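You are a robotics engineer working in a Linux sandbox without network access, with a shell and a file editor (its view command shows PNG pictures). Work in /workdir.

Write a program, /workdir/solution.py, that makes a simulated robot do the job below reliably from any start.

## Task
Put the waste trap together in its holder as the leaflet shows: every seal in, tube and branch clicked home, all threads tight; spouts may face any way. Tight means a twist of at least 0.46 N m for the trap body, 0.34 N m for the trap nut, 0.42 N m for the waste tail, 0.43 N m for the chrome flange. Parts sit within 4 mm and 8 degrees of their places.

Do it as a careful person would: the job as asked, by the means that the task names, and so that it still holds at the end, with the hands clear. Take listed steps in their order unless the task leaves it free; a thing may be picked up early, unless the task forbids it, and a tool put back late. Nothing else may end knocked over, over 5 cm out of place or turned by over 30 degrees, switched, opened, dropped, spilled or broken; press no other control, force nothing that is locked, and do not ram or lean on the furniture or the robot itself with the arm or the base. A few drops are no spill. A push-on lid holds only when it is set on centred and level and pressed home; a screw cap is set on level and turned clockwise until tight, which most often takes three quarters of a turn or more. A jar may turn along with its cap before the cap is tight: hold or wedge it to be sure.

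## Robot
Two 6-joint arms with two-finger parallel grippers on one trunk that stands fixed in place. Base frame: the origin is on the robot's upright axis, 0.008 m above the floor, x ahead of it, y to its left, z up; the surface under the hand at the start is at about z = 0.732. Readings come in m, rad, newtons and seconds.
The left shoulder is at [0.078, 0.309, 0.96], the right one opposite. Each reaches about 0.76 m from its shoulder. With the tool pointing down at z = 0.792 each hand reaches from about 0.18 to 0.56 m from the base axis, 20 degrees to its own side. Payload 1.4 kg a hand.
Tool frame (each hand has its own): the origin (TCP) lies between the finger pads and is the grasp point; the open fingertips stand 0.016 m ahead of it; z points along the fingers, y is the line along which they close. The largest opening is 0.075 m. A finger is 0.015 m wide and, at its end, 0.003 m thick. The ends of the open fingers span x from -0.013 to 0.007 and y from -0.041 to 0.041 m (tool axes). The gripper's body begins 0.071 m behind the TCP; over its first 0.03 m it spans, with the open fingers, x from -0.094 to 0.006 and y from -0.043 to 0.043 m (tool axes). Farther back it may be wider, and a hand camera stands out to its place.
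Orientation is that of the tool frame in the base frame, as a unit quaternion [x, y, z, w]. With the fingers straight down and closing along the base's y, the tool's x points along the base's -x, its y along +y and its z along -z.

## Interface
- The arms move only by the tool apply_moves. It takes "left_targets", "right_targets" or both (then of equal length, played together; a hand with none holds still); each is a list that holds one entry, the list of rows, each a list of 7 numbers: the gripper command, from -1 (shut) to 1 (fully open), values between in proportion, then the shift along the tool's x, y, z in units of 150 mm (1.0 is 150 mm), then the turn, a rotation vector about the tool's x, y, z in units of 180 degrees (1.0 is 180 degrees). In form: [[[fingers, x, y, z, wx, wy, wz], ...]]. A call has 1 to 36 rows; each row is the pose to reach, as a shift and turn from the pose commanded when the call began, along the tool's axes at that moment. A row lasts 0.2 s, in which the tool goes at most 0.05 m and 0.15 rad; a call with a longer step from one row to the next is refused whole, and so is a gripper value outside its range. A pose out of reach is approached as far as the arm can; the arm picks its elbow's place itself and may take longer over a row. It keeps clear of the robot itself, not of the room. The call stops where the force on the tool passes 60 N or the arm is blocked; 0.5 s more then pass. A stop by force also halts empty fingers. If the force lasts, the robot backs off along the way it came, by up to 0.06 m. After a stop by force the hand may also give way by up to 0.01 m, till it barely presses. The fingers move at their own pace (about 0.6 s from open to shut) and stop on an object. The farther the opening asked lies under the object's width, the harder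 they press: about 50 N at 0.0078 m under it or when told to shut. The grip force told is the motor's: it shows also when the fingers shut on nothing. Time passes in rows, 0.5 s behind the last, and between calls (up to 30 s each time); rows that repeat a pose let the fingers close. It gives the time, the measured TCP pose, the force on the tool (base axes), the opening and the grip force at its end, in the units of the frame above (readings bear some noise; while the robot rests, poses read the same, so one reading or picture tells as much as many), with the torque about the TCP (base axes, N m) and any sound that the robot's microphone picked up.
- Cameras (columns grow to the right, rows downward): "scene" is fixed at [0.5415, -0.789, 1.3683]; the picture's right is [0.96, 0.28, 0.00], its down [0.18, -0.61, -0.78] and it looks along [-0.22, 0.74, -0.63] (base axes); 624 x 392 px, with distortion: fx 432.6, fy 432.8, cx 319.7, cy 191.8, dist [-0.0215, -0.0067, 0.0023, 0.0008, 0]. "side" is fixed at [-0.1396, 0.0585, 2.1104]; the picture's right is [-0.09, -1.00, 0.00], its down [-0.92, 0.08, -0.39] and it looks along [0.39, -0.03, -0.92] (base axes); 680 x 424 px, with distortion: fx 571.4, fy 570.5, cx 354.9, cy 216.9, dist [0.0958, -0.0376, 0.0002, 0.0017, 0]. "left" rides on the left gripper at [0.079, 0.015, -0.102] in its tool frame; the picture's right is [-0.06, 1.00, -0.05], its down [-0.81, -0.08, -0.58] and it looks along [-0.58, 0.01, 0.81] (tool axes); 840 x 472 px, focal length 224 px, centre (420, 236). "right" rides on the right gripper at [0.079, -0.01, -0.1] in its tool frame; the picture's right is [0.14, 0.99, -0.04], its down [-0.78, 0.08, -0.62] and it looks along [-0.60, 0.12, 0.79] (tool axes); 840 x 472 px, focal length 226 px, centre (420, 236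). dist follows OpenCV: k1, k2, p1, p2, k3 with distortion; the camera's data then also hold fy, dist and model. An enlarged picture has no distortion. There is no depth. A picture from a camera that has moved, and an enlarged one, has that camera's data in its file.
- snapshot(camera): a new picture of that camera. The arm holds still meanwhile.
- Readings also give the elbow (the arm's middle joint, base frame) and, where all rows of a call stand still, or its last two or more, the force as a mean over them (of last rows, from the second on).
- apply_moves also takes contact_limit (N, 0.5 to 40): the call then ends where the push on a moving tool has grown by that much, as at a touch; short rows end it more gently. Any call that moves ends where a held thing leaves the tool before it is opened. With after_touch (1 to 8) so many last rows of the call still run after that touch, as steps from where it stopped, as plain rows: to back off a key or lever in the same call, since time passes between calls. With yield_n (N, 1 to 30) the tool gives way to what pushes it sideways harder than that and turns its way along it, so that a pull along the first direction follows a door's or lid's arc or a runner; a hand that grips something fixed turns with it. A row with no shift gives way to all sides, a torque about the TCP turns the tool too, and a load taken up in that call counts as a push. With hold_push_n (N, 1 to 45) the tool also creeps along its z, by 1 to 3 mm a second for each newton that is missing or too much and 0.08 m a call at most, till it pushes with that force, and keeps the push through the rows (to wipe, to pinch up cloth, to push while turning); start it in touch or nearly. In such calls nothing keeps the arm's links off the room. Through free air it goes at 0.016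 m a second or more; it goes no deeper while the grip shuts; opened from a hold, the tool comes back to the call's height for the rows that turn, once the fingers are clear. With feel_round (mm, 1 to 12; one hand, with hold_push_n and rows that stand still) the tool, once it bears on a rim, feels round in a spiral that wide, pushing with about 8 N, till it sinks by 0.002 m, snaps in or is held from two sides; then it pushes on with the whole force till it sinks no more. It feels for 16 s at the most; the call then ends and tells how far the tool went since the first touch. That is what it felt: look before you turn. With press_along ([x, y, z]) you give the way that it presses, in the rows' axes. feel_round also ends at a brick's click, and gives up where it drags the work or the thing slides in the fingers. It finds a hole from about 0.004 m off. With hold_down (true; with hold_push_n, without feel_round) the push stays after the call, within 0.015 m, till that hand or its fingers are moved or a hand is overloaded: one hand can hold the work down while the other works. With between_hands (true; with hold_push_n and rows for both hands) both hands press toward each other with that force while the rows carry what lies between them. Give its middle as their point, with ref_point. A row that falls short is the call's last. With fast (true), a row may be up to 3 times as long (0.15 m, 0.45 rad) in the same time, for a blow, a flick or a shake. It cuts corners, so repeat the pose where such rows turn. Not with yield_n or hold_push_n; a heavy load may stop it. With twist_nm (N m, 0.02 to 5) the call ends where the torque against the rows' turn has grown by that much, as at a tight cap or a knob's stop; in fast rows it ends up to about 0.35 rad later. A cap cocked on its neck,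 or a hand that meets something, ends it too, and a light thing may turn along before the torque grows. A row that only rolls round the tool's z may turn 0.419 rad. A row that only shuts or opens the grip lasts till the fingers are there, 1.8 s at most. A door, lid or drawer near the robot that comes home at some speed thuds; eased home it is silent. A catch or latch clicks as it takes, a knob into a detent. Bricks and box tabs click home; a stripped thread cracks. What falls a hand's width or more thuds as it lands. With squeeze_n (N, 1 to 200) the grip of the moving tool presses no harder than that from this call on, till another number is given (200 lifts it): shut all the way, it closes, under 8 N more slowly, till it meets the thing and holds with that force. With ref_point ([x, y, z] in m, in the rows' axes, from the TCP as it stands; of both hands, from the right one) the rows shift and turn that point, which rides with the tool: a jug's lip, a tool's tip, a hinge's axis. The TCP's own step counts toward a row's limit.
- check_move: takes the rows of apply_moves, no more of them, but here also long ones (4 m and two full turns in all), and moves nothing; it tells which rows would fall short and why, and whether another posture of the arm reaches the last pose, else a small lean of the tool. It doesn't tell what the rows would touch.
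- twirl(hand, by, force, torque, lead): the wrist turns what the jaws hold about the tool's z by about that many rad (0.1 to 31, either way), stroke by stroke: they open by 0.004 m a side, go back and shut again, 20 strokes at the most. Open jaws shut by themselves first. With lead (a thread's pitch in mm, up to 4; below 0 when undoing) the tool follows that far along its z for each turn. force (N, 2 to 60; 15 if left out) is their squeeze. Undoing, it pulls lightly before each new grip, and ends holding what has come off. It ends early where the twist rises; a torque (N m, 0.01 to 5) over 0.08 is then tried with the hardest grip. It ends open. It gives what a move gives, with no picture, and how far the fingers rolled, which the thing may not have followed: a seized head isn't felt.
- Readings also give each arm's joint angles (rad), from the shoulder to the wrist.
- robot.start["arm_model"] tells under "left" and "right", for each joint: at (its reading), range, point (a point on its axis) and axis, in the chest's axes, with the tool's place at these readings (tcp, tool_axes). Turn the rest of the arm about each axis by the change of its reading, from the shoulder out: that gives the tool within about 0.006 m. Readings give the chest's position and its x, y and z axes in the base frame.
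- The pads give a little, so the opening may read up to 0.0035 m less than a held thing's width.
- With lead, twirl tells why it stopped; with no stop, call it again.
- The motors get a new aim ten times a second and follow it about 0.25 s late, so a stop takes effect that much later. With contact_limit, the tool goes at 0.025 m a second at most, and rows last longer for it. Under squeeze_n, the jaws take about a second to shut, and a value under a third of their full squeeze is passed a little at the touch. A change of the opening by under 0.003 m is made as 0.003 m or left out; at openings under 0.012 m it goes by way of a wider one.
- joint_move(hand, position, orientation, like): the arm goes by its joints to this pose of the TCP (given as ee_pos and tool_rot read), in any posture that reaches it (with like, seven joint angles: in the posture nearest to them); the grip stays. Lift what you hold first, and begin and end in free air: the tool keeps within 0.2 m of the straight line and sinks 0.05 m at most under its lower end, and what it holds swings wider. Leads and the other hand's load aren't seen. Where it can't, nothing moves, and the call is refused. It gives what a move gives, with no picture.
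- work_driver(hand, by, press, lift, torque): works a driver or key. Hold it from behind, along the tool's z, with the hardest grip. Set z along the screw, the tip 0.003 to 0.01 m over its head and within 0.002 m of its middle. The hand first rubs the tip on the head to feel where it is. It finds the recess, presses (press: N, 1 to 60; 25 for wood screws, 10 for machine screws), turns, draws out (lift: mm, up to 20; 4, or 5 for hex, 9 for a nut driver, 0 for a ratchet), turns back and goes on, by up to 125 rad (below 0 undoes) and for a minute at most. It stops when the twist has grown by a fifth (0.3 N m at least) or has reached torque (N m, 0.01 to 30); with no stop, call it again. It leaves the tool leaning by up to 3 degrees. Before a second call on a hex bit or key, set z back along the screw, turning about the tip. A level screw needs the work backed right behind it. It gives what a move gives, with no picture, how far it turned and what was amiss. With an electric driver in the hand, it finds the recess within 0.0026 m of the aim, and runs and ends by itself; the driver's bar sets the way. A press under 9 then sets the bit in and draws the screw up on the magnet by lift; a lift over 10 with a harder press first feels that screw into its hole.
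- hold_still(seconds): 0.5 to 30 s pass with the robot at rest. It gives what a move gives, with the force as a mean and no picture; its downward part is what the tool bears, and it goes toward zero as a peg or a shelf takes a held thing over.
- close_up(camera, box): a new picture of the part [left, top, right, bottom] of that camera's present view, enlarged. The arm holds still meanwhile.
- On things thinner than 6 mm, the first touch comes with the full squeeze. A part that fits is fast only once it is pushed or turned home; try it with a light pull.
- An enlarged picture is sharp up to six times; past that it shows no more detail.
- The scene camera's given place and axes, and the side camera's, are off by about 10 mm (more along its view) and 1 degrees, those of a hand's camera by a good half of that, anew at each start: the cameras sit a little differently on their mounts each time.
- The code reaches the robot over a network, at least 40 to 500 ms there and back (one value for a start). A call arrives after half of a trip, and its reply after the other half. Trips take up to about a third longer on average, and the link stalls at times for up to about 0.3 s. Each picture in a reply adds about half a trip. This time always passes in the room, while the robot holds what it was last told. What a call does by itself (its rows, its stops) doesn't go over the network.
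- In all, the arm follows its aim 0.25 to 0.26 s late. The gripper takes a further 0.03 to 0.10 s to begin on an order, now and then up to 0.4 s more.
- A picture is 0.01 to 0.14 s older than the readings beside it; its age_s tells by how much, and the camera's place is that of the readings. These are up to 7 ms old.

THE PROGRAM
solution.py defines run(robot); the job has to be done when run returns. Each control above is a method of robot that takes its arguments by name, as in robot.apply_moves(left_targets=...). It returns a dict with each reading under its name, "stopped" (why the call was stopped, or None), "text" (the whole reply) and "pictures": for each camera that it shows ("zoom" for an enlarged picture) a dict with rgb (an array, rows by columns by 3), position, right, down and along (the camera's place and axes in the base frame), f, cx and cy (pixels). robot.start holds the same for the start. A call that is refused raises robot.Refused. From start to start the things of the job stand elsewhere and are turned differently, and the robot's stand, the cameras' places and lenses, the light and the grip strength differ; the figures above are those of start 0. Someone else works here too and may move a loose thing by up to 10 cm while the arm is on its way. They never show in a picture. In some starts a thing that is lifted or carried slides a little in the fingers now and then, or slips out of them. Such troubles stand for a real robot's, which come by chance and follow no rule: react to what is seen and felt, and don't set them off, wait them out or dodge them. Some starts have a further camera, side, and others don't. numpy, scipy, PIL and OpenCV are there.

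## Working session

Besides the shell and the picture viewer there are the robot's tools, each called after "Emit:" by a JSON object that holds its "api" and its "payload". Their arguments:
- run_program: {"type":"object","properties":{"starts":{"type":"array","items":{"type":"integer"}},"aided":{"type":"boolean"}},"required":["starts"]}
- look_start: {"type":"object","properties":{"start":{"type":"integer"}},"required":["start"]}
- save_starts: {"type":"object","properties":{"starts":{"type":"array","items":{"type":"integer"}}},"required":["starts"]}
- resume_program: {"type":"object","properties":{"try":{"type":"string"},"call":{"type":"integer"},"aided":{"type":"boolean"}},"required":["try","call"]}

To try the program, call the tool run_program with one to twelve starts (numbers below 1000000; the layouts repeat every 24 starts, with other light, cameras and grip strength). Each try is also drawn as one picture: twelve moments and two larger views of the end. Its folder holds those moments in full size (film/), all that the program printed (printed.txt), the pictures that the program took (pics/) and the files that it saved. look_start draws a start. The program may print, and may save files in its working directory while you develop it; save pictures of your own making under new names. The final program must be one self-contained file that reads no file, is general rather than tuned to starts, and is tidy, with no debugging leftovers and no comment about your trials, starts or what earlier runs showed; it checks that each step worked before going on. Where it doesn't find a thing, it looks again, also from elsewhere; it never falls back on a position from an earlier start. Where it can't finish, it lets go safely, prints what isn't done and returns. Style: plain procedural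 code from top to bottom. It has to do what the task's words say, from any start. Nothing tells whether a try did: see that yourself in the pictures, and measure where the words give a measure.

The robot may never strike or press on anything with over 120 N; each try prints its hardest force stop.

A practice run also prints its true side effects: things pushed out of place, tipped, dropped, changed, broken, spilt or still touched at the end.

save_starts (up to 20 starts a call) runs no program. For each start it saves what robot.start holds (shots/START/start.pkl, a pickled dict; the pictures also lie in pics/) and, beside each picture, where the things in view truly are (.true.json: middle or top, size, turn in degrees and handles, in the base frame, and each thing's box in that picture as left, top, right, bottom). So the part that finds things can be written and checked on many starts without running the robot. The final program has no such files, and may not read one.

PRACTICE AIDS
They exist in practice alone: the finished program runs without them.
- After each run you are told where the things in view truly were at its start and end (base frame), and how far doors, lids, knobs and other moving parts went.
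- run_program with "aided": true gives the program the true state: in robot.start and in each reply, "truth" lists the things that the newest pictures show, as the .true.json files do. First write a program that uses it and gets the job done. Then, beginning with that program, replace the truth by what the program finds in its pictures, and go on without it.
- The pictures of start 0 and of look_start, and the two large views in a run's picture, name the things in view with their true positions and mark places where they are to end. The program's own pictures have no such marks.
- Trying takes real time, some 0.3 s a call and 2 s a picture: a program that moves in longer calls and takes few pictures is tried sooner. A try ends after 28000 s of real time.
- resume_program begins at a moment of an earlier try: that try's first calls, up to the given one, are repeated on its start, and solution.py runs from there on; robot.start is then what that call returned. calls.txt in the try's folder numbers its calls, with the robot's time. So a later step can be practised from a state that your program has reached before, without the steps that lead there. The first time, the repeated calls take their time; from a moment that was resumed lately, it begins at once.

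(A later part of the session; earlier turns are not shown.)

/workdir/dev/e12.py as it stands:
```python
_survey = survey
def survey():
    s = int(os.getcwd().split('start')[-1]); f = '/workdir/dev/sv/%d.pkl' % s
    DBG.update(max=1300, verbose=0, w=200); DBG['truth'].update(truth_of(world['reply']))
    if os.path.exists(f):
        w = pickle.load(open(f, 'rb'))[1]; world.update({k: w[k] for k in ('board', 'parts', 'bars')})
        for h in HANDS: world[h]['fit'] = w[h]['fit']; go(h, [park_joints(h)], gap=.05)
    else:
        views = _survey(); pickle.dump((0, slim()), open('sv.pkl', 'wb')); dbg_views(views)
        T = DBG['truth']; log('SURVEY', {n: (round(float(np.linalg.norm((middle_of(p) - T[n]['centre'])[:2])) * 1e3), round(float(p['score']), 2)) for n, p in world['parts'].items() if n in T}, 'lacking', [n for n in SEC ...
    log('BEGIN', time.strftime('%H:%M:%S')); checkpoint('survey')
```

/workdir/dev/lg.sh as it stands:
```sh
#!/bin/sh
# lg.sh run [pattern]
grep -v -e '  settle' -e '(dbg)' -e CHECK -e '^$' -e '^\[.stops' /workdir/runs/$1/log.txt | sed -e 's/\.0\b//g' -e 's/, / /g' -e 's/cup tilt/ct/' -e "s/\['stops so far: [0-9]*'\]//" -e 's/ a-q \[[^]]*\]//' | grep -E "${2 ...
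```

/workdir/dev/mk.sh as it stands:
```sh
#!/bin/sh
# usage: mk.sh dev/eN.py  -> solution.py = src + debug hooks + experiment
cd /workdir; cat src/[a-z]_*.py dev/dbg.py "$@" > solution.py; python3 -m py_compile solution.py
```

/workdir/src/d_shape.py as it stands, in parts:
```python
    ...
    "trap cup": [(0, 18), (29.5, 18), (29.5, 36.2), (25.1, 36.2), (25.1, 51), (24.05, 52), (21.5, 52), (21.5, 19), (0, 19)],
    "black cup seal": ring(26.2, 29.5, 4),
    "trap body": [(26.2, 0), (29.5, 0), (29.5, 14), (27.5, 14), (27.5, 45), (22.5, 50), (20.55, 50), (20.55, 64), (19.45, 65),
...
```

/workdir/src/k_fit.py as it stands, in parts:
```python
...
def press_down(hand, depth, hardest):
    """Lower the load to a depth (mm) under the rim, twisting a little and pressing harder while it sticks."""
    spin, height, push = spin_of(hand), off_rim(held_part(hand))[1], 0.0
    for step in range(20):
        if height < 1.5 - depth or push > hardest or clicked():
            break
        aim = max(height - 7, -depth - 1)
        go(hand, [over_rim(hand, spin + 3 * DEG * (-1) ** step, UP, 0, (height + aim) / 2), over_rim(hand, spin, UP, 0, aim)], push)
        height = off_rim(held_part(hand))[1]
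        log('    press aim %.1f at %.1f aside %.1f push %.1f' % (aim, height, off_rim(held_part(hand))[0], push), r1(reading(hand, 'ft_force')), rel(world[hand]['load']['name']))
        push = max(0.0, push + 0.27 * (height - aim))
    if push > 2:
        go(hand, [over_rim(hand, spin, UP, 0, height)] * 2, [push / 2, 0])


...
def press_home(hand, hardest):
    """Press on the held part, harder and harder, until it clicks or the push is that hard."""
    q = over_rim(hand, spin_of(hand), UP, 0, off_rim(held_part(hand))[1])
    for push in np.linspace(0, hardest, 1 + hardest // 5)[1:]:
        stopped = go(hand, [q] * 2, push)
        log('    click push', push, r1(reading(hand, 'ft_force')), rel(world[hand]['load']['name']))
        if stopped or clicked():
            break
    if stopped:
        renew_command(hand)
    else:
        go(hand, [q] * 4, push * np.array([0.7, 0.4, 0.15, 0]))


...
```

```bash
cd /workdir; for s in 2 12 16 17 0 1 13; do echo "== $s"; sh dev/lg.sh 035_start$s 'joint|on trap|TEST|started|ERR|PICK' 110 | awk '/PICK trap body/{b=1} !(b && /joint/)' | sed -e 's/ F \[[^]]*\]//' -e 's/ ax \[[^]]*\]//' -e 's/black cup seal//'; done; echo == 15;  sh dev/lg.sh 035_start15 'on trap|TEST|started|ERR|PICK|TEXT' 110 | sed -e 's/black cup seal//'
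```

```text
== 2
#2 PICK  left lean 15 1 t 5
#11 joint [1.9 0.9 31.4] 8 T [1 1 32] t8 ct0
#14 joint [2.2 1.4 8.5] 8 T [1 2 8] t8 ct0
#16 joint [1.8 1.6 -1] 8 T [1 2 0] t8 ct0
#18 joint [-0 0.3 -0.9] 9 T [0 0 0] t9 ct0
#20 on trap  [0.2 -5.3] 8 0.55 oh -1000 T [0 0 -5] t8 ct0
#20 PICK trap body left lean 25 0 t 26
#44 started? 0 [1.8 -5.9] askew 0 T [1 -1 -6] t1 ct1 T [0 0 -9] t1 ct1
== 12
#2 PICK  left lean 15 1 t 4
#10 joint [2.8 5.7 25.6] 8 T [2 6 26] t8 ct0
#14 joint [1.1 1.5 7] 9 T [0 2 7] t9 ct0
#18 joint [-0 2.9 -1.2] 8 T [-1 3 -1] t8 ct0
#20 joint [0.5 -0.5 -0.7] 9 T [0 0 -1] t9 ct0
#22 on trap  [0.3 -4.8] 9 0.79 oh 0.3 T [0 0 -5] t9 ct0
#22 PICK trap body left lean 20 0 t 27
#45 started? 0 [1.5 -1.2] askew 1 T [1 -1 -2] t1 ct0 T [0 0 -5] t1 ct0
#63 started? 1 [0.3 -5.7] askew 1 T [1 -0 -7] t1 ct1 T [1 0 -10] t1 ct1
== 16
#2 PICK  left lean 15 1 t 5
#11 joint [1.3 1.9 30.5] 9 T [1 2 31] t9 ct0
#14 joint [0.8 2.8 6.1] 8 T [1 3 6] t8 ct0
#19 joint [1 2.1 -2] 9 T [1 3 -1] t9 ct0
#21 joint [1.9 1.6 1.1] 9 T [2 2 2] t9 ct0
#23 joint [-0.2 -0.4 0.5] 10 T [-1 0 1] t9 ct0
#25 on trap  [1.2 -5.4] 11 0.69 oh 1.5 T [0 1 -5] t11 ct0
#25 PICK trap body left lean 30 0 t 30
#42 started? 0 [1.6 -4.9] askew 1 T [-1 1 -4] t3 ct1 T [0 0 -8] t3 ct1
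== 17
#2 PICK  right lean 25 -1 t 4
#15 joint [4.3 -2.2 33] 8 T [2 -2 34] t8 ct0
#18 joint [0.6 -2.5 8.2] 9 T [0 -2 9] t9 ct0
#20 joint [1.5 -1.9 -0.3] 9 T [0 -2 0] t9 ct0
#22 joint [-0.6 -0.6 -0.8] 10 T [-1 -1 -1] t10 ct0
#24 on trap  [0.4 -6.6] 13 0.68 oh 0.6 T [0 -1 -6] t13 ct0
#24 PICK trap body right lean 25 0 t 38
#42 started? 0 [0.3 -6.2] askew 1 T [-0 0 -6] t0 ct0 T [0 -1 -10] t0 ct0
== 0
#2 PICK  right lean 20 -1 t 4
#16 joint [2.3 -5 30.7] 8 T [2 -6 31] t8 ct0
#19 joint [2.3 -1.9 7.3] 9 T [2 -3 8] t9 ct0
#23 joint [1.2 -1.5 -0.7] 9 T [1 -1 0] t9 ct0
#25 joint [-1 0.2 -0.4] 8 T [-1 0 0] t8 ct0
TEST off-centre
#36 on trap  [0.6 -3.5] 6 0.71 oh 0.7 T [0 -1 -3] t6 ct0
#36 PICK trap body right lean 20 0 t 44
#59 started? 0 [3.3 0.1] askew 0 T [2 2 0] t1 ct1 T [-1 0 -4] t1 ct1
#71 started? 1 [1.6 -5] askew 1 T [1 1 -4] t1 ct0 T [0 0 -8] t1 ct0
== 1
#2 PICK  right lean 30 -1 t 4
#11 joint [2.5 -5.9 31.8] 9 T [1 -6 32] t9 ct0
#13 joint [1.9 -2.9 8.3] 8 T [1 -3 8] t8 ct0
#18 joint [1 -2 1.1] 8 T [0 -2 1] t8 ct0
#20 joint [0.8 -2.1 1.1] 8 T [0 -2 1] t8 ct0
#24 joint [0.4 -2.8 -0.5] 8 T [-1 -3 0] t8 ct0
#26 joint [0.4 0.6 0.5] 9 T [0 0 0] t9 ct0
TEST off-centre
#35 on trap  [5.8 -5.7] 25 0.53 oh 8.3 T [4 -6 -6] t25 ct0
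#49 on trap  [1.2 -6.5] 19 0.6 oh 2.6 T [1 -2 -6] t19 ct0
#66 on trap  [0.7 -7.2] 18 0.66 oh 1.7 T [1 -1 -7] t18 ct0
#66 PICK trap body right lean 35 0 t 76
#98 started? 0 [0.7 -6.5] askew 0 T [-0 0 -6] t0 ct0 T [0 0 -11] t2 ct0
== 13
#2 PICK  right lean 35 -1 t 4
#11 joint [-0.2 -7.4 31.3] 9 T [-1 -7 31] t9 ct0
#15 joint [0.1 -1.5 8] 8 T [0 -1 8] t8 ct0
#19 joint [1.1 -1.9 5.7] 8 T [1 -2 6] t8 ct0
#24 joint [0.8 -2.2 -2.2] 8 T [1 -2 -2] t8 ct0
#29 joint [0.5 -2.6 0.1] 8 T [0 -2 0] t8 ct0
#31 joint [-0.1 0.4 -0.3] 9 T [0 0 0] t9 ct0
TEST off-centre
#41 on trap  [3.6 -4.1] 11 0.6 oh 4.2 T [3 -1 -4] t11 ct0
#56 on trap  [1.7 -3.9] 9 0.6 oh 2 T [1 -1 -4] t9 ct0
#56 PICK trap body right lean 35 0 t 72
#77 started? 0 [0.2 -5.3] askew 0 T [0 -1 -6] t1 ct1 T [1 0 -10] t1 ct1
== 15
#2 PICK  left lean 20 1 t 4
TEST off-centre
#58 on trap  [8.4 -8] 38 0.68 oh 13.9 T [2 10 -8] t38 ct0
#70 on trap  [1.2 -1.8] 16 0.7 oh 0.9 T [-1 1 -4] t16 ct8
#70 PICK trap body right lean 30 0 t 89
#93 started? 0 [2.3 0.4] askew 5 T [0 -1 1] t5 ct1 T [0 4 -5] t21 ct1
#114 started? 1 [3.6 2.5] askew 3 T [-1 -2 2] t3 ct2 T [1 3 -5] t20 ct2
#134 started? 2 [3 3] askew 4 T [0 -2 1] t4 ct3 T [2 2 -6] t19 ct3
#136 ERR Mishap: the trap body would not start on the trap cup.
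#148 on trap  [2.2 -6.7] 20 0.68 oh 3.7 T [1 4 -6] t20 ct0
#165 on trap  [2.2 -6.7] 19 0.67 oh 3.6 T [0 4 -6] t19 ct0
#179 on trap  [2.2 -6.5] 18 0.68 oh 3.5 T [0 3 -6] t19 ct0
#191 on trap  [3.3 -11.8] 29 0.67 oh 4.2 T [1 7 -6] t30 ct8
#209 on trap  [3.3 -11.4] 18 0.59 oh -1000 T [0 4 -6] t22 ct0
#209 PICK trap body right lean 35 0 t 284
#239 started? 0 [1.6 1.4] askew 4 T [2 -1 0] t4 ct0 T [1 3 -6] t21 ct0
#269 started? 1 [4.8 2.3] askew 3 T [-1 -3 1] t2 ct3 T [1 3 -6] t19 ct3
#289 started? 2 [3 1.8] askew 4 T [-2 -1 0] t4 ct2 T [1 3 -6] t19 ct2
#291 ERR Mishap: the trap body would not start on the trap cup.
#303 on trap  [2.6 -6.5] 20 0.7 oh 4.2 T [1 4 -6] t20 ct0
#318 on trap  [2.7 -3.8] 13 0.75 oh -1 T [0 1 -5] t13 ct6
#318 PICK trap body right lean 30 0 t 432
#343 started? 0 [4.3 1.8] askew 1 T [4 8 -1] t1 ct0 T [1 1 -7] t18 ct0
#371 started? 1 [3.3 0.1] askew 0 T [-4 -2 -1] t0 ct0 T [1 1 -8] t16 ct0
#395 started? 2 [0.8 -5.8] askew 0 T [-1 -1 -6] t1 ct1 T [-1 -1 -10] t1 ct1
```

```bash
cd /workdir; sed -i 's/max=1300/max=1100/' dev/e12.py; sh dev/mk.sh dev/e12.py
```

```text
(no output)
```

Emit:
{"api": "run_program", "payload": {"starts": [4,6,7,8,9,10,11,18,19,20,21,22], "aided": true}}

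```text
start 4: the program ran to its end; ended at 1114 s after 627 calls; force stops 0; side effects: none; picture: runs/036_start4/film.png
truly, at the start (base frame, m): black cup seal middle [0.418, 0.21, 0.754], turned 74.0 degrees; red pipe seal middle [0.363, -0.143, 0.755], turned 95.0 degrees; yellow slip ring middle [0.522, 0.296, 0.754], turned 52.0 degrees; blue washer middle [0.449, -0.245, 0.754], turned 96.0 degrees; overflow collar middle [0.609, -0.015, 0.754], turned 17.0 degrees; orange sink seal middle [0.433, 0.307, 0.755], turned -89.0 degrees; basin stopper middle [0.597, 0.401, 0.758], turned -108.0 degrees; trap body middle [0.514, -0.063, 0.777], turned 128.0 degrees; dip tube middle [0.609, 0.172, 0.76], turned 142.0 degrees; trap nut middle [0.38, 0.025, 0.756], turned -103.0 degrees; hose branch middle [0.542, 0.21, 0.772], turned -110.0 degrees; waste tail middle [0.361, -0.246, 0.765], turned -175.0 degrees; chrome flange middle [0.377, 0.354, 0.758], turned -160.0 degrees; green work board middle [0.484, 0.073, 0.747], turned -98.0 degrees; trap cup middle [0.526, 0.067, 0.77], turned -98.0 degrees
truly, at the end (base frame, m): black cup seal middle [0.523, 0.065, 0.782], turned 123.0 degrees; red pipe seal middle [0.523, 0.065, 0.852], turned 135.0 degrees; yellow slip ring middle [0.524, 0.065, 0.857], turned 86.0 degrees; blue washer middle [0.524, 0.064, 0.919], turned 124.0 degrees; overflow collar middle [0.533, 0.064, 0.949], turned -14.0 degrees; orange sink seal middle [0.523, 0.065, 0.962], turned 178.0 degrees; basin stopper middle [0.524, 0.066, 0.977], turned -145.0 degrees; trap body middle [0.53, 0.056, 0.817], turned -53.0 degrees; dip tube middle [0.523, 0.065, 0.858], turned -62.0 degrees; trap nut middle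 [0.523, 0.065, 0.851], turned 89.0 degrees; hose branch middle [0.514, 0.058, 0.905], turned -144.0 degrees; waste tail middle [0.523, 0.065, 0.942], turned 22.0 degrees; chrome flange middle [0.523, 0.065, 0.959], turned -22.0 degrees

start 6: the program ran to its end; ended at 1053 s after 602 calls; force stops 0; side effects: none; picture: runs/036_start6/film.png
truly, at the start (base frame, m): black cup seal middle [0.387, 0.19, 0.765], turned 96.0 degrees; red pipe seal middle [0.471, 0.3, 0.766], turned -92.0 degrees; yellow slip ring middle [0.425, -0.161, 0.765], turned 109.0 degrees; blue washer middle [0.533, -0.239, 0.765], turned 119.0 degrees; overflow collar middle [0.662, -0.178, 0.765], turned -80.0 degrees; orange sink seal middle [0.377, 0.292, 0.766], turned 113.0 degrees; basin stopper middle [0.566, 0.201, 0.769], turned -128.0 degrees; trap body middle [0.52, -0.053, 0.788], turned -50.0 degrees; dip tube middle [0.376, 0.094, 0.771], turned 173.0 degrees; trap nut middle [0.435, -0.071, 0.767], turned -37.0 degrees; hose branch middle [0.605, 0.37, 0.783], turned 19.0 degrees; waste tail middle [0.335, 0.405, 0.776], turned 37.0 degrees; chrome flange middle [0.409, -0.296, 0.769], turned -172.0 degrees; green work board middle [0.487, 0.077, 0.758], turned -83.0 degrees; trap cup middle [0.529, 0.081, 0.781], turned -83.0 degrees
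truly, at the end (base frame, m): black cup seal middle [0.529, 0.081, 0.793], turned 126.0 degrees; red pipe seal middle [0.529, 0.082, 0.863], turned 157.0 degrees; yellow slip ring middle [0.53, 0.082, 0.868], turned 128.0 degrees; blue washer middle [0.53, 0.081, 0.93], turned -174.0 degrees; overflow collar middle [0.529, 0.072, 0.96], turned -90.0 degrees; orange sink seal middle [0.529, 0.081, 0.972], turned 153.0 degrees; basin stopper middle [0.529, 0.081, 0.991], turned -141.0 degrees; trap body middle [0.523, 0.09, 0.828], turned 127.0 degrees; dip tube middle [0.529, 0.081, 0.868], turned 176.0 degrees; trap nut middle [0.529, 0.081, 0.862], turned 160.0 degrees; hose branch middle [0.541, 0.079, 0.916], turned -11.0 degrees; waste tail middle [0.529, 0.081, 0.953], turned 151.0 degrees; chrome flange middle [0.529, 0.081, 0.969], turned 78.0 degrees; numbered head middle [0.537, 0.668, 0.854], turned -83.0 degrees; tamper guard middle [0.537, 0.668, 0.852], turned -83.0 degrees

start 7: the program ran to its end; ended at 1207 s after 702 calls; force stops 0; side effects: none; picture: runs/036_start7/film.png
truly, at the start (base frame, m): black cup seal middle [0.304, 0.112, 0.754], turned 114.0 degrees; red pipe seal middle [0.393, 0.218, 0.754], turned 77.0 degrees; yellow slip ring middle [0.329, -0.243, 0.754], turned -87.0 degrees; blue washer middle [0.432, -0.324, 0.754], turned 99.0 degrees; overflow collar middle [0.556, -0.109, 0.754], turned -114.0 degrees; orange sink seal middle [0.295, 0.21, 0.755], turned 120.0 degrees; basin stopper middle [0.463, 0.359, 0.758], turned 162.0 degrees; trap body middle [0.441, -0.214, 0.776], turned 57.0 degrees; dip tube middle [0.333, 0.039, 0.76], turned 151.0 degrees; trap nut middle [0.291, -0.18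, 0.756], turned 1.0 degrees; hose branch middle [0.505, 0.094, 0.772], turned 41.0 degrees; waste tail middle [0.493, 0.295, 0.765], turned 71.0 degrees; chrome flange middle [0.278, -0.367, 0.758], turned 83.0 degrees; numbered head middle [0.47, 0.582, 0.842], turned -85.0 degrees; tamper guard middle [0.47, 0.582, 0.841], turned -85.0 degrees; scrap tray middle [0.467, 0.469, 0.744], turned -91.0 degrees
truly, at the end (base frame, m): black cup seal middle [0.443, -0.004, 0.782], turned 57.0 degrees; red pipe seal middle [0.443, -0.004, 0.852], turned -55.0 degrees; yellow slip ring middle [0.443, -0.004, 0.856], turned 122.0 degrees; blue washer middle [0.444, -0.003, 0.918], turned -177.0 degrees; overflow collar middle [0.441, -0.013, 0.948], turned -104.0 degrees; orange sink seal middle [0.443, -0.004, 0.961], turned 80.0 degrees; basin stopper middle [0.443, -0.004, 0.98], turned 112.0 degrees; trap body middle [0.439, -0.014, 0.816], turned -113.0 degrees; dip tube middle [0.443, -0.004, 0.857], turned -51.0 degrees; trap nut middle [0.443, -0.004, 0.85], turned -151.0 degrees; hose branch middle [0.453, 0.002, 0.904], turned 32.0 degrees; waste tail middle [0.443, -0.004, 0.941], turned -154.0 degrees; chrome flange middle [0.443, -0.004, 0.958], turned 17.0 degrees; numbered head middle [0.47, 0.582, 0.842], turned -85.0 degrees; tamper guard middle [0.47, 0.582, 0.841], turned -85.0 degrees; scrap tray middle [0.467, 0.469, 0.744], turned -91.0 degrees

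start 8: the program ran to its end; ended at 895 s after 466 calls; force stops 0; side effects: none; picture: runs/036_start8/film.png
truly, at the start (base frame, m): black cup seal middle [0.33, 0.051, 0.761], turned -116.0 degrees; red pipe seal middle [0.281, -0.3, 0.762], turned 84.0 degrees; yellow slip ring middle [0.438, 0.139, 0.761], turned 66.0 degrees; blue washer middle [0.359, -0.401, 0.761], turned -93.0 degrees; overflow collar middle [0.536, -0.384, 0.761], turned 143.0 degrees; orange sink seal middle [0.341, 0.152, 0.762], turned -75.0 degrees; basin stopper middle [0.5, 0.05, 0.765], turned 13.0 degrees; trap body middle [0.416, -0.261, 0.784], turned 135.0 degrees; dip tube middle [0.525, 0.269, 0.767], turned 99.0 degrees; trap nut middle [0.323, -0.04, 0.763], turned 95.0 degrees; hose branch middle [0.31, -0.132, 0.779], turned 135.0 degrees; waste tail middle [0.434, 0.226, 0.772], turned -84.0 degrees; chrome flange middle [0.227, -0.363, 0.765], turned 175.0 degrees; green work board middle [0.399, -0.083, 0.754], turned -98.0 degrees; trap cup middle [0.441, -0.088, 0.777], turned -98.0 degrees
truly, at the end (base frame, m): black cup seal middle [0.441, -0.088, 0.789], turned -172.0 degrees; red pipe seal middle [0.441, -0.088, 0.859], turned -167.0 degrees; yellow slip ring middle [0.441, -0.089, 0.863], turned -12.0 degrees; blue washer middle [0.441, -0.09, 0.925], turned -1.0 degrees; overflow collar middle [0.538, -0.384, 0.76], turned 142.0 degrees; orange sink seal middle [0.341, 0.152, 0.762], turned -75.0 degrees; basin stopper middle [0.5, 0.05, 0.765], turned 13.0 degrees; trap body middle [0.452, -0.092, 0.824], turned -19.0 degrees; dip tube middle [0.441, -0.088, 0.864], turned 73.0 degrees; trap nut middle [0.441, -0.088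, 0.858], turned -112.0 degrees; hose branch middle [0.431, -0.083, 0.911], turned 150.0 degrees; waste tail middle [0.441, -0.088, 0.948], turned 46.0 degrees; chrome flange middle [0.227, -0.363, 0.765], turned 175.0 degrees; numbered head middle [0.593, 0.479, 0.85], turned -98.0 degrees; tamper guard middle [0.593, 0.479, 0.848], turned -98.0 degrees

start 9: the program ran to its end; ended at 1595 s after 779 calls; force stops 0; side effects: none; picture: runs/036_start9/film.png
truly, at the start (base frame, m): black cup seal middle [0.472, 0.133, 0.765], turned -99.0 degrees; red pipe seal middle [0.584, 0.217, 0.766], turned 57.0 degrees; yellow slip ring middle [0.418, -0.218, 0.765], turned 54.0 degrees; blue washer middle [0.488, 0.235, 0.765], turned -108.0 degrees; overflow collar middle [0.593, -0.331, 0.765], turned 87.0 degrees; orange sink seal middle [0.49, -0.322, 0.766], turned -113.0 degrees; basin stopper middle [0.751, 0.238, 0.769], turned -111.0 degrees; trap body middle [0.467, -0.11, 0.788], turned 2.0 degrees; dip tube middle [0.471, 0.039, 0.771], turned 160.0 degrees; trap nut middle [0.347, -0.281, 0.767], turned -1.0 degrees; hose branch middle [0.396, 0.024, 0.783], turned -142.0 degrees; waste tail middle [0.572, 0.294, 0.776], turned 167.0 degrees; chrome flange middle [0.638, 0.105, 0.769], turned 46.0 degrees; green work board middle [0.538, -0.005, 0.758], turned -99.0 degrees; trap cup middle [0.58, -0.012, 0.781], turned -99.0 degrees
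truly, at the end (base frame, m): black cup seal middle [0.58, -0.012, 0.793], turned -62.0 degrees; red pipe seal middle [0.579, -0.012, 0.863], turned -35.0 degrees; yellow slip ring middle [0.581, -0.012, 0.868], turned -33.0 degrees; blue washer middle [0.58, -0.011, 0.93], turned -175.0 degrees; overflow collar middle [0.571, -0.009, 0.96], turned 165.0 degrees; orange sink seal middle [0.58, -0.012, 0.973], turned -1.0 degrees; basin stopper middle [0.58, -0.012, 0.987], turned -130.0 degrees; trap body middle [0.569, -0.011, 0.828], turned 177.0 degrees; dip tube middle [0.58, -0.012, 0.869], turned 91.0 degrees; trap nut middle [0.58, -0.012, 0.862], turned 155.0 degrees; hose branch middle [0.569, -0.016, 0.916], turned -159.0 degrees; waste tail middle [0.58, -0.012, 0.953], turned -55.0 degrees; chrome flange middle [0.58, -0.012, 0.97], turned -146.0 degrees

start 10: the program ran to its end; ended at 1111 s after 549 calls; force stops 0; side effects: none; picture: runs/036_start10/film.png
truly, at the start (base frame, m): black cup seal middle [0.439, 0.206, 0.77], turned 98.0 degrees; red pipe seal middle [0.419, -0.151, 0.77], turned -100.0 degrees; yellow slip ring middle [0.533, 0.302, 0.77], turned 89.0 degrees; blue washer middle [0.435, 0.306, 0.77], turned -77.0 degrees; overflow collar middle [0.628, -0.22, 0.77], turned -71.0 degrees; orange sink seal middle [0.507, -0.243, 0.771], turned -73.0 degrees; basin stopper middle [0.474, 0.143, 0.774], turned 71.0 degrees; trap body middle [0.56, -0.091, 0.792], turned 24.0 degrees; dip tube middle [0.563, 0.207, 0.776], turned 172.0 degrees; trap nut middle [0.384, 0.067, 0.772], turned 125.0 degrees; hose branch middle [0.591, 0.422, 0.788], turned 145.0 degrees; waste tail middle [0.487, 0.438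, 0.781], turned -47.0 degrees; chrome flange middle [0.353, -0.279, 0.774], turned 154.0 degrees
truly, at the end (base frame, m): black cup seal middle [0.565, 0.077, 0.803], turned 131.0 degrees; red pipe seal middle [0.578, 0.081, 0.871], turned -58.0 degrees; yellow slip ring middle [0.579, 0.081, 0.875], turned 21.0 degrees; blue washer middle [0.591, 0.085, 0.937], turned -150.0 degrees; overflow collar middle [0.628, -0.22, 0.77], turned -71.0 degrees; orange sink seal middle [0.508, -0.243, 0.771], turned -73.0 degrees; basin stopper middle [0.474, 0.143, 0.774], turned 71.0 degrees; trap body middle [0.562, 0.074, 0.839], turned -155.0 degrees; dip tube middle [0.579, 0.081, 0.877], turned 104.0 degrees; trap nut middle [0.578, 0.081, 0.87], turned -48.0 degrees; hose branch middle [0.583, 0.095, 0.923], turned 114.0 degrees; waste tail middle [0.596, 0.087, 0.964], turned 123.0 degrees; chrome flange middle [0.353, -0.279, 0.774], turned 154.0 degrees

start 11: the program ran to its end; ended at 1144 s after 642 calls; force stops 0; side effects: none; picture: runs/036_start11/film.png
truly, at the start (base frame, m): black cup seal middle [0.427, 0.185, 0.759], turned 82.0 degrees; red pipe seal middle [0.483, -0.167, 0.759], turned -56.0 degrees; yellow slip ring middle [0.503, 0.292, 0.76], turned 124.0 degrees; blue washer middle [0.408, 0.277, 0.759], turned -76.0 degrees; overflow collar middle [0.713, -0.212, 0.759], turned 174.0 degrees; orange sink seal middle [0.594, -0.242, 0.76], turned -82.0 degrees; basin stopper middle [0.492, 0.108, 0.762], turned -135.0 degrees; trap body middle [0.45, -0.01, 0.781], turned -29.0 degrees; dip tube middle [0.558, 0.416, 0.765], turned 71.0 degrees; trap nut middle [0.554, -0.119, 0.761], turned -151.0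 degrees; hose branch middle [0.363, 0.411, 0.777], turned 12.0 degrees; waste tail middle [0.649, 0.177, 0.77], turned 77.0 degrees; chrome flange middle [0.476, -0.26, 0.763], turned 6.0 degrees; green work board middle [0.532, 0.072, 0.751], turned -81.0 degrees; trap cup middle [0.574, 0.079, 0.775], turned -81.0 degrees
truly, at the end (base frame, m): black cup seal middle [0.574, 0.079, 0.787], turned 110.0 degrees; red pipe seal middle [0.574, 0.079, 0.856], turned -16.0 degrees; yellow slip ring middle [0.574, 0.079, 0.861], turned 145.0 degrees; blue washer middle [0.574, 0.078, 0.923], turned -52.0 degrees; overflow collar middle [0.564, 0.076, 0.953], turned -165.0 degrees; orange sink seal middle [0.574, 0.079, 0.966], turned -104.0 degrees; basin stopper middle [0.574, 0.079, 0.981], turned -161.0 degrees; trap body middle [0.564, 0.085, 0.821], turned 150.0 degrees; dip tube middle [0.574, 0.079, 0.862], turned 95.0 degrees; trap nut middle [0.574, 0.079, 0.855], turned 45.0 degrees; hose branch middle [0.58, 0.069, 0.909], turned -56.0 degrees; waste tail middle [0.574, 0.079, 0.946], turned -127.0 degrees; chrome flange middle [0.574, 0.079, 0.963], turned -158.0 degrees; numbered head middle [0.554, 0.665, 0.847], turned -81.0 degrees; tamper guard middle [0.554, 0.665, 0.846], turned -81.0 degrees

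start 18: the program ran to its end; ended at 1094 s after 652 calls; force stops 0; side effects: none; picture: runs/036_start18/film.png
truly, at the start (base frame, m): black cup seal middle [0.331, 0.068, 0.759], turned 76.0 degrees; red pipe seal middle [0.308, -0.283, 0.759], turned -102.0 degrees; yellow slip ring middle [0.439, 0.163, 0.759], turned -89.0 degrees; blue washer middle [0.396, -0.38, 0.759], turned -83.0 degrees; overflow collar middle [0.54, -0.263, 0.759], turned 31.0 degrees; orange sink seal middle [0.345, 0.169, 0.76], turned -104.0 degrees; basin stopper middle [0.554, 0.059, 0.763], turned -63.0 degrees; trap body middle [0.43, -0.167, 0.781], turned -8.0 degrees; dip tube middle [0.513, 0.264, 0.765], turned -136.0 degrees; trap nut middle [0.238, -0.382, 0.761], turned 109.0 degrees; hose branch middle [0.333, -0.094, 0.777], turned 153.0 degrees; waste tail middle [0.505, 0.158, 0.77], turned 79.0 degrees; chrome flange middle [0.367, -0.269, 0.763], turned -67.0 degrees; green work board middle [0.413, -0.062, 0.751], turned -94.0 degrees; trap cup middle [0.455, -0.065, 0.775], turned -94.0 degrees
truly, at the end (base frame, m): black cup seal middle [0.456, -0.065, 0.787], turned 17.0 degrees; red pipe seal middle [0.456, -0.065, 0.857], turned -150.0 degrees; yellow slip ring middle [0.457, -0.065, 0.861], turned -117.0 degrees; blue washer middle [0.456, -0.065, 0.923], turned 8.0 degrees; overflow collar middle [0.462, -0.058, 0.953], turned 49.0 degrees; orange sink seal middle [0.456, -0.065, 0.966], turned -159.0 degrees; basin stopper middle [0.456, -0.065, 0.985], turned -36.0 degrees; trap body middle [0.444, -0.065, 0.821], turned 179.0 degrees; dip tube middle [0.456, -0.065, 0.862], turned 93.0 degrees; trap nut middle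 [0.456, -0.065, 0.855], turned -106.0 degrees; hose branch middle [0.444, -0.062, 0.909], turned 165.0 degrees; waste tail middle [0.456, -0.065, 0.946], turned -135.0 degrees; chrome flange middle [0.456, -0.065, 0.963], turned 125.0 degrees; numbered head middle [0.571, 0.51, 0.847], turned -94.0 degrees; tamper guard middle [0.571, 0.51, 0.846], turned -94.0 degrees; scrap tray middle [0.531, 0.415, 0.749], turned -88.0 degrees

start 19: the program ran to its end; ended at 1122 s after 661 calls; force stops 0; side effects: none; picture: runs/036_start19/film.png
truly, at the start (base frame, m): black cup seal middle [0.447, 0.125, 0.762], turned 68.0 degrees; red pipe seal middle [0.557, 0.204, 0.762], turned 84.0 degrees; yellow slip ring middle [0.363, -0.22, 0.762], turned -89.0 degrees; blue washer middle [0.439, -0.329, 0.762], turned -103.0 degrees; overflow collar middle [0.543, -0.318, 0.762], turned -128.0 degrees; orange sink seal middle [0.463, 0.224, 0.763], turned -83.0 degrees; basin stopper middle [0.698, 0.159, 0.766], turned -123.0 degrees; trap body middle [0.505, -0.174, 0.784], turned -63.0 degrees; dip tube middle [0.449, 0.036, 0.768], turned -145.0 degrees; trap nut middle [0.362, -0.044, 0.764], turned -93.0 degrees; hose branch middle [0.676, 0.284, 0.78], turned -23.0 degrees; waste tail middle [0.567, 0.141, 0.773], turned -76.0 degrees; chrome flange middle [0.308, -0.303, 0.766], turned 22.0 degrees
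truly, at the end (base frame, m): black cup seal middle [0.54, -0.022, 0.794], turned 36.0 degrees; red pipe seal middle [0.531, -0.016, 0.863], turned 132.0 degrees; yellow slip ring middle [0.531, -0.015, 0.868], turned -143.0 degrees; blue washer middle [0.439, -0.329, 0.762], turned -103.0 degrees; overflow collar middle [0.542, -0.318, 0.762], turned -128.0 degrees; orange sink seal middle [0.463, 0.224, 0.763], turned -83.0 degrees; basin stopper middle [0.698, 0.159, 0.766], turned -123.0 degrees; trap body middle [0.527, -0.012, 0.827], turned 139.0 degrees; dip tube middle [0.531, -0.016, 0.869], turned 118.0 degrees; trap nut middle [0.532, -0.016, 0.862], turned 78.0 degrees; hose branch middle [0.472, -0.157, 0.78], turned -34.0 degrees; waste tail middle [0.567, 0.141, 0.773], turned -76.0 degrees; chrome flange middle [0.308, -0.303, 0.766], turned 22.0 degrees

start 20: the program ran to its end; ended at 838 s after 478 calls; force stops 0; side effects: none; picture: runs/036_start20/film.png
truly, at the start (base frame, m): black cup seal middle [0.374, 0.252, 0.764], turned -78.0 degrees; red pipe seal middle [0.447, 0.367, 0.764], turned 130.0 degrees; yellow slip ring middle [0.446, -0.097, 0.764], turned -80.0 degrees; blue washer middle [0.561, -0.164, 0.764], turned -67.0 degrees; overflow collar middle [0.731, -0.073, 0.758], turned -149.0 degrees; orange sink seal middle [0.354, 0.35, 0.765], turned -78.0 degrees; basin stopper middle [0.27, 0.48, 0.767], turned -142.0 degrees; trap body middle [0.462, 0.026, 0.786], turned -44.0 degrees; dip tube middle [0.55, 0.083, 0.77], turned 103.0 degrees; trap nut middle [0.389, 0.014, 0.766], turned 10.0 degrees; hose branch middle [0.526, 0.493, 0.782], turned -145.0 degrees; waste tail middle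 [0.399, -0.156, 0.775], turned -48.0 degrees; chrome flange middle [0.471, 0.271, 0.768], turned 33.0 degrees; green work board middle [0.485, 0.148, 0.756], turned -78.0 degrees; trap cup middle [0.526, 0.156, 0.78], turned -78.0 degrees
truly, at the end (base frame, m): black cup seal middle [0.527, 0.156, 0.792], turned -41.0 degrees; red pipe seal middle [0.527, 0.156, 0.861], turned 6.0 degrees; yellow slip ring middle [0.527, 0.157, 0.866], turned -95.0 degrees; blue washer middle [0.457, 0.008, 0.756], turned -106.0 degrees; overflow collar middle [0.732, -0.074, 0.758], turned -148.0 degrees; orange sink seal middle [0.354, 0.35, 0.765], turned -78.0 degrees; basin stopper middle [0.27, 0.48, 0.767], turned -142.0 degrees; trap body middle [0.519, 0.165, 0.826], turned 131.0 degrees; dip tube middle [0.527, 0.156, 0.867], turned 164.0 degrees; trap nut middle [0.527, 0.156, 0.86], turned -147.0 degrees; hose branch middle [0.515, 0.157, 0.914], turned 176.0 degrees; waste tail middle [0.399, -0.156, 0.775], turned -48.0 degrees; chrome flange middle [0.471, 0.271, 0.768], turned 33.0 degrees; numbered head middle [0.483, 0.741, 0.852], turned -78.0 degrees; tamper guard middle [0.483, 0.741, 0.851], turned -78.0 degrees

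start 21: the program ran to its end; ended at 1206 s after 736 calls; force stops 0; side effects: none; picture: runs/036_start21/film.png
truly, at the start (base frame, m): black cup seal middle [0.404, 0.233, 0.762], turned -104.0 degrees; red pipe seal middle [0.407, -0.121, 0.763], turned 85.0 degrees; yellow slip ring middle [0.498, 0.337, 0.762], turned -97.0 degrees; blue washer middle [0.504, -0.21, 0.762], turned -74.0 degrees; overflow collar middle [0.618, -0.237, 0.762], turned 4.0 degrees; orange sink seal middle [0.398, 0.335, 0.763], turned 83.0 degrees; basin stopper middle [0.624, 0.271, 0.766], turned -114.0 degrees; trap body middle [0.507, -0.087, 0.785], turned 4.0 degrees; dip tube middle [0.527, 0.462, 0.768], turned -168.0 degrees; trap nut middle [0.352, -0.013, 0.764], turned 54.0 degrees; hose branch middle [0.349, 0.406, 0.78], turned 114.0 degrees; waste tail middle [0.391, 0.1, 0.773], turned 57.0 degrees; chrome flange middle [0.368, -0.196, 0.766], turned 121.0 degrees; green work board middle [0.49, 0.111, 0.755], turned -89.0 degrees; trap cup middle [0.533, 0.112, 0.778], turned -89.0 degrees
truly, at the end (base frame, m): black cup seal middle [0.533, 0.112, 0.79], turned -56.0 degrees; red pipe seal middle [0.533, 0.112, 0.86], turned 137.0 degrees; yellow slip ring middle [0.533, 0.112, 0.865], turned 133.0 degrees; blue washer middle [0.532, 0.112, 0.927], turned 4.0 degrees; overflow collar middle [0.539, 0.119, 0.957], turned 48.0 degrees; orange sink seal middle [0.533, 0.112, 0.97], turned 135.0 degrees; basin stopper middle [0.533, 0.111, 0.989], turned -105.0 degrees; trap body middle [0.522, 0.109, 0.825], turned -167.0 degrees; dip tube middle [0.533, 0.112, 0.865], turned 90.0 degrees; trap nut middle [0.533, 0.112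, 0.859], turned -109.0 degrees; hose branch middle [0.532, 0.123, 0.913], turned 96.0 degrees; waste tail middle [0.533, 0.112, 0.95], turned -131.0 degrees; chrome flange middle [0.533, 0.112, 0.967], turned -30.0 degrees

start 22: the program ran to its end; ended at 1293 s after 692 calls; force stops 0; side effects: none; picture: runs/036_start22/film.png
truly, at the start (base frame, m): black cup seal middle [0.347, 0.176, 0.765], turned -60.0 degrees; red pipe seal middle [0.388, -0.175, 0.765], turned -84.0 degrees; yellow slip ring middle [0.429, 0.288, 0.765], turned 81.0 degrees; blue washer middle [0.49, -0.255, 0.765], turned 107.0 degrees; overflow collar middle [0.58, 0.125, 0.765], turned 94.0 degrees; orange sink seal middle [0.337, 0.277, 0.766], turned -84.0 degrees; basin stopper middle [0.574, 0.199, 0.769], turned 120.0 degrees; trap body middle [0.495, -0.155, 0.787], turned 19.0 degrees; dip tube middle [0.524, 0.276, 0.771], turned 107.0 degrees; trap nut middle [0.338, 0.062, 0.767], turned 57.0 degrees; hose branch middle [0.564, 0.403, 0.783], turned 29.0 degrees; waste tail middle [0.441, 0.376, 0.776], turned -67.0 degrees; chrome flange middle [0.444, -0.058, 0.769], turned -25.0 degrees; green work board middle [0.449, 0.064, 0.757], turned -84.0 degrees; trap cup middle [0.492, 0.068, 0.781], turned -84.0 degrees
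truly, at the end (base frame, m): black cup seal middle [0.492, 0.068, 0.793], turned -39.0 degrees; red pipe seal middle [0.491, 0.069, 0.863], turned -50.0 degrees; yellow slip ring middle [0.492, 0.068, 0.867], turned 65.0 degrees; blue washer middle [0.492, 0.068, 0.929], turned -174.0 degrees; overflow collar middle [0.485, 0.077, 0.959], turned 125.0 degrees; orange sink seal middle [0.491, 0.068, 0.972], turned -43.0 degrees; basin stopper middle [0.492, 0.068, 0.987], turned 101.0 degrees; trap body middle [0.482, 0.063, 0.827], turned -152.0 degrees; dip tube middle [0.492, 0.068, 0.868], turned 158.0 degrees; trap nut middle [0.492, 0.068, 0.861], turned -114.0 degrees; hose branch middle [0.503, 0.067, 0.915], turned -7.0 degrees; waste tail middle [0.492, 0.068, 0.952], turned 65.0 degrees; chrome flange middle [0.492, 0.068, 0.969], turned 156.0 degrees; numbered head middle [0.501, 0.655, 0.853], turned -84.0 degrees; tamper guard middle [0.501, 0.655, 0.852], turned -84.0 degrees
```

```bash
cd /workdir; for s in 4 6 7 8 9 10 11 18 19 20 21 22; do cp runs/036_start$s/sv.pkl dev/sv/$s.pkl; echo "== $s"; sh dev/lg.sh 036_start$s 'ERR|CRASH|RESULT basin' 100 | sed 's/ERR //;s/Mishap: the //'; done
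```

```text
== 4
RESULT basin stopper T [1 1 -10] t1 ct0 seat 10 t 1109 23:26:51
#626 The trap is put together.
== 6
RESULT basin stopper T [0 0 -6] t0 ct0 seat 10 t 1048 23:25:46
#601 The trap is put together.
== 7
#550 basin stopper does not sit in its place.
#572 basin stopper does not sit in its place.
#591 basin stopper does not sit in its place.
#612 basin stopper does not sit in its place.
#637 basin stopper does not sit in its place.
#657 basin stopper does not sit in its place.
#679 basin stopper does not sit in its place.
#701 basin stopper does not sit in its place.
RESULT basin stopper T [0 0 -6] t1 ct0 seat 10 t 1202 23:35:20
#701 Stopped: the basin stopper could not be fitted. Not done: basin stopper.
== 8
#409 overflow collar is not where it was.
#417 overflow collar is not where it was.
#425 overflow collar is not where it was.
#433 overflow collar is not where it was.
#441 overflow collar is not where it was.
#449 overflow collar is not where it was.
#457 overflow collar is not where it was.
#465 overflow collar is not where it was.
#465 Stopped: the overflow collar could not be fitted. Not done: overflow collar orange sink sea
== 9
#230 red pipe seal is not where it was.
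#739 basin stopper cannot be gripped as planned.
RESULT basin stopper T [0 0 -11] t0 ct0 seat 10 t 1589 23:47:52
#778 The trap is put together.
== 10
#159 grasp missed the dip tube.
#169 grasp missed the dip tube.
#182 grasp missed the dip tube.
#348 yellow slip ring would not start on the dip tube.
#535 waste tail slipped out of the fingers.
#548 waste tail is out of reach.
#548 waste tail is out of reach.
#548 waste tail is out of reach.
#548 waste tail is out of reach.
#548 waste tail is out of reach.
#548 waste tail is out of reach.
#548 waste tail is out of reach.
#548 Stopped: the waste tail could not be fitted. Not done: waste tail overflow collar orange si
== 11
RESULT basin stopper T [0 0 -10] t1 ct0 seat 10 t 1139 23:28:27
#641 The trap is put together.
== 18
#590 basin stopper does not sit in its place.
#610 basin stopper does not sit in its place.
#631 basin stopper does not sit in its place.
RESULT basin stopper T [0 0 -6] t0 ct0 seat 10 t 1090 23:29:31
#651 The trap is put together.
== 19
#317 yellow slip ring would not start on the dip tube.
#368 trap nut is not where it was.
#525 trap does not stand where it did.
#545 trap does not stand where it did.
#562 trap does not stand where it did.
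#580 trap does not stand where it did.
#598 trap does not stand where it did.
#615 trap does not stand where it did.
#633 trap does not stand where it did.
#651 trap does not stand where it did.
#651 Stopped: the hose branch could not be fitted. Not done: hose branch blue washer waste tail 
== 20
#420 grasp missed the blue washer.
#430 grasp missed the blue washer.
#436 grasp missed the blue washer.
#447 grasp missed the blue washer.
#453 grasp missed the blue washer.
#464 grasp missed the blue washer.
#471 grasp missed the blue washer.
#477 grasp missed the blue washer.
#477 Stopped: the blue washer could not be fitted. Not done: blue washer waste tail overflow col
== 21
#586 grasp missed the basin stopper.
#588 basin stopper is not where it was.
#634 basin stopper does not sit in its place.
#655 basin stopper does not sit in its place.
#675 basin stopper does not sit in its place.
#695 basin stopper does not sit in its place.
#716 basin stopper does not sit in its place.
#735 basin stopper does not sit in its place.
RESULT basin stopper T [0 -1 -6] t0 ct0 seat 10 t 1201 23:35:39
#735 Stopped: the basin stopper could not be fitted. Not done: basin stopper.
== 22
RESULT basin stopper T [0 0 -10] t0 ct0 seat 10 t 1288 23:31:15
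#691 The trap is put together.
```

```bash
cd /workdir && for s in 4 9 11 22 6 7; do echo "== $s"; sh dev/lg.sh 036_start$s '.' 100 | awk '/RESULT chrome/,/on trap basin/' | grep -v -e joint -e RESULT | tail -n 13 | sed -e 's/    press aim/pa/;s/    click push/cp/' | awk '/^pa/{l=$0;n++;if(n>1)next} !/^pa/{if(n>1)print l; n=0} {print}'; done
```

```text
== 4
pa -7 at -4.7 aside 1.4 push 0.7 [-2 1.1 1.9] T [0 0 -6] t1 ct0
#612 started? 0 [1.9 -4.2] askew 2 T [0 0 -6] t1 ct0 T [0 0 -18] t0 ct0
pa -11 at -4 aside 2.7 push 0 [-0.4 0.2 1.5] T [0 0 -5] t1 ct0
pa -10.7 at -4.2 aside 1.6 push 9.5 [-0.3 0.6 10.2] T [0 1 -7] t1 ct0
cp 5 [0.5 -0.5 4.5] T [0 1 -7] t1 ct0
cp 10 [-1.9 0.2 10.6] T [0 1 -7] t1 ct0
cp 15 [-0.1 -0.4 14.7] T [1 1 -10] t1 ct0
cp 20 [0.9 -1.2 17.6] T [1 1 -9] t1 ct0
#626 on trap basin stopper [1 -9.7] 1 0.53 oh -1000 T [1 1 -10] t1 ct0
== 9
pa -7 at -4.4 aside 0.4 push 2.2 [-0.1 0.3 3.2] T [0 0 -6] t0 ct0
pa -7 at -4.8 aside 1.3 push 3 [0 -1 3.6] T [0 0 -6] t0 ct0
#765 started? 0 [1.4 -5.1] askew 1 T [0 0 -6] t1 ct0 T [0 0 -18] t0 ct0
pa -11 at -5.3 aside 2.3 push 0 [-0.7 -0.4 2.5] T [0 0 -6] t1 ct1
pa -11 at -9.1 aside 1.3 push 5.6 [-0.1 -0.6 5.9] T [0 1 -11] t0 ct0
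cp 5 [0.7 0.1 5.7] T [0 1 -11] t0 ct0
cp 10 [-0.2 -0.5 12] T [0 1 -11] t0 ct0
cp 15 [0.3 -0.7 16.9] T [0 0 -11] t0 ct0
cp 20 [0.6 -0.5 20.4] T [0 0 -11] t0 ct0
#778 on trap basin stopper [0.5 -10.1] 0 0.65 oh -1000 T [0 0 -11] t0 ct0
== 11
pa -7 at -4.2 aside 0.4 push 0 [-0.6 1 0.3] T [1 -1 -5] t0 ct0
pa -7 at -4.5 aside 0.3 push 0.8 [-0.2 -0.7 0.4] T [1 0 -5] t0 ct0
#628 started? 0 [0.1 -4.2] askew 1 T [1 0 -5] t0 ct0 T [0 0 -18] t0 ct0
pa -11 at -4.5 aside 0.1 push 0 [-1.1 0.4 1.2] T [0 0 -5] t0 ct0
pa -11 at -9.2 aside 0.1 push 6.2 [-1.4 0.6 6.4] T [1 0 -10] t0 ct0
cp 5 [-0.4 0 7.2] T [0 0 -10] t0 ct0
cp 10 [0.5 -0.8 9.6] T [0 0 -10] t0 ct0
cp 15 [0.1 0 15] T [0 0 -11] t0 ct0
cp 20 [0.5 -0.2 18.5] T [0 0 -10] t0 ct0
#641 on trap basin stopper [0.1 -9.5] 0 0.57 oh -1000 T [0 0 -10] t1 ct0
== 22
pa -11 at -4.5 aside 2.1 push 0 [-1.6 1.6 0.6] T [0 0 -5] t1 ct0
pa -11 at -8.5 aside 2.5 push 8.2 [-0.9 0 8.6] T [0 1 -10] t1 ct0
cp 5 [0.4 -0.9 2.9] T [0 0 -10] t1 ct0
cp 10 [0.3 0.9 9.4] T [0 0 -10] t1 ct0
cp 15 [-0.9 0 14.3] T [0 0 -10] t1 ct0
cp 20 [-1.5 1.8 19.2] T [0 0 -10] t1 ct1
#691 on trap basin stopper [0.4 -9.8] 0 0.61 oh -1000 T [0 0 -10] t0 ct0
== 6
#573 picked gap 13.4 off [1.2 0.3 -1.3] [-1 -2.9 1.1]
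#587 started? 0 [2.1 -5.3] askew 3 T [-1 0 -7] t2 ct1 T [1 0 -18] t1 ct1
pa -11 at -4.9 aside 3.3 push 0 [-0.1 0.1 1.5] T [0 0 -7] t1 ct1
pa -11 at -4.4 aside 2.7 push 8.6 [-1.7 0.3 12.7] T [0 0 -6] t1 ct0
cp 5 [1.4 -1.8 3.9] T [0 0 -6] t1 ct0
cp 10 [0 -0.4 9.7] T [0 0 -6] t1 ct0
cp 15 [0.5 -0.2 16] T [0 0 -6] t0 ct0
cp 20 [0.8 -0.4 19.5] T [-1 0 -6] t1 ct0
#601 on trap basin stopper [0.5 -6.5] 1 0.53 oh -1000 T [0 0 -6] t0 ct0
== 7
#535 started? 0 [1.6 -5] askew 2 T [0 1 -5] t1 ct0 T [0 0 -18] t0 ct0
pa -11 at -4.8 aside 1.5 push 0 [-0.8 -0.6 1.9] T [0 1 -5] t1 ct1
pa -11 at -5.7 aside 1.5 push 9.4 [-0.8 -0.8 11.2] T [0 1 -5] t1 ct0
cp 5 [0 -0.5 6.5] T [0 1 -5] t1 ct0
cp 10 [0.5 -0.3 11.5] T [0 0 -5] t1 ct0
cp 15 [-0.6 0 14.4] T [0 0 -5] t1 ct0
cp 20 [-1.3 -0.7 18.4] T [0 0 -6] t1 ct0
#550 on trap basin stopper [0.5 -5.2] 1 0.58 oh -1000 T [0 1 -5] t1 ct0
```

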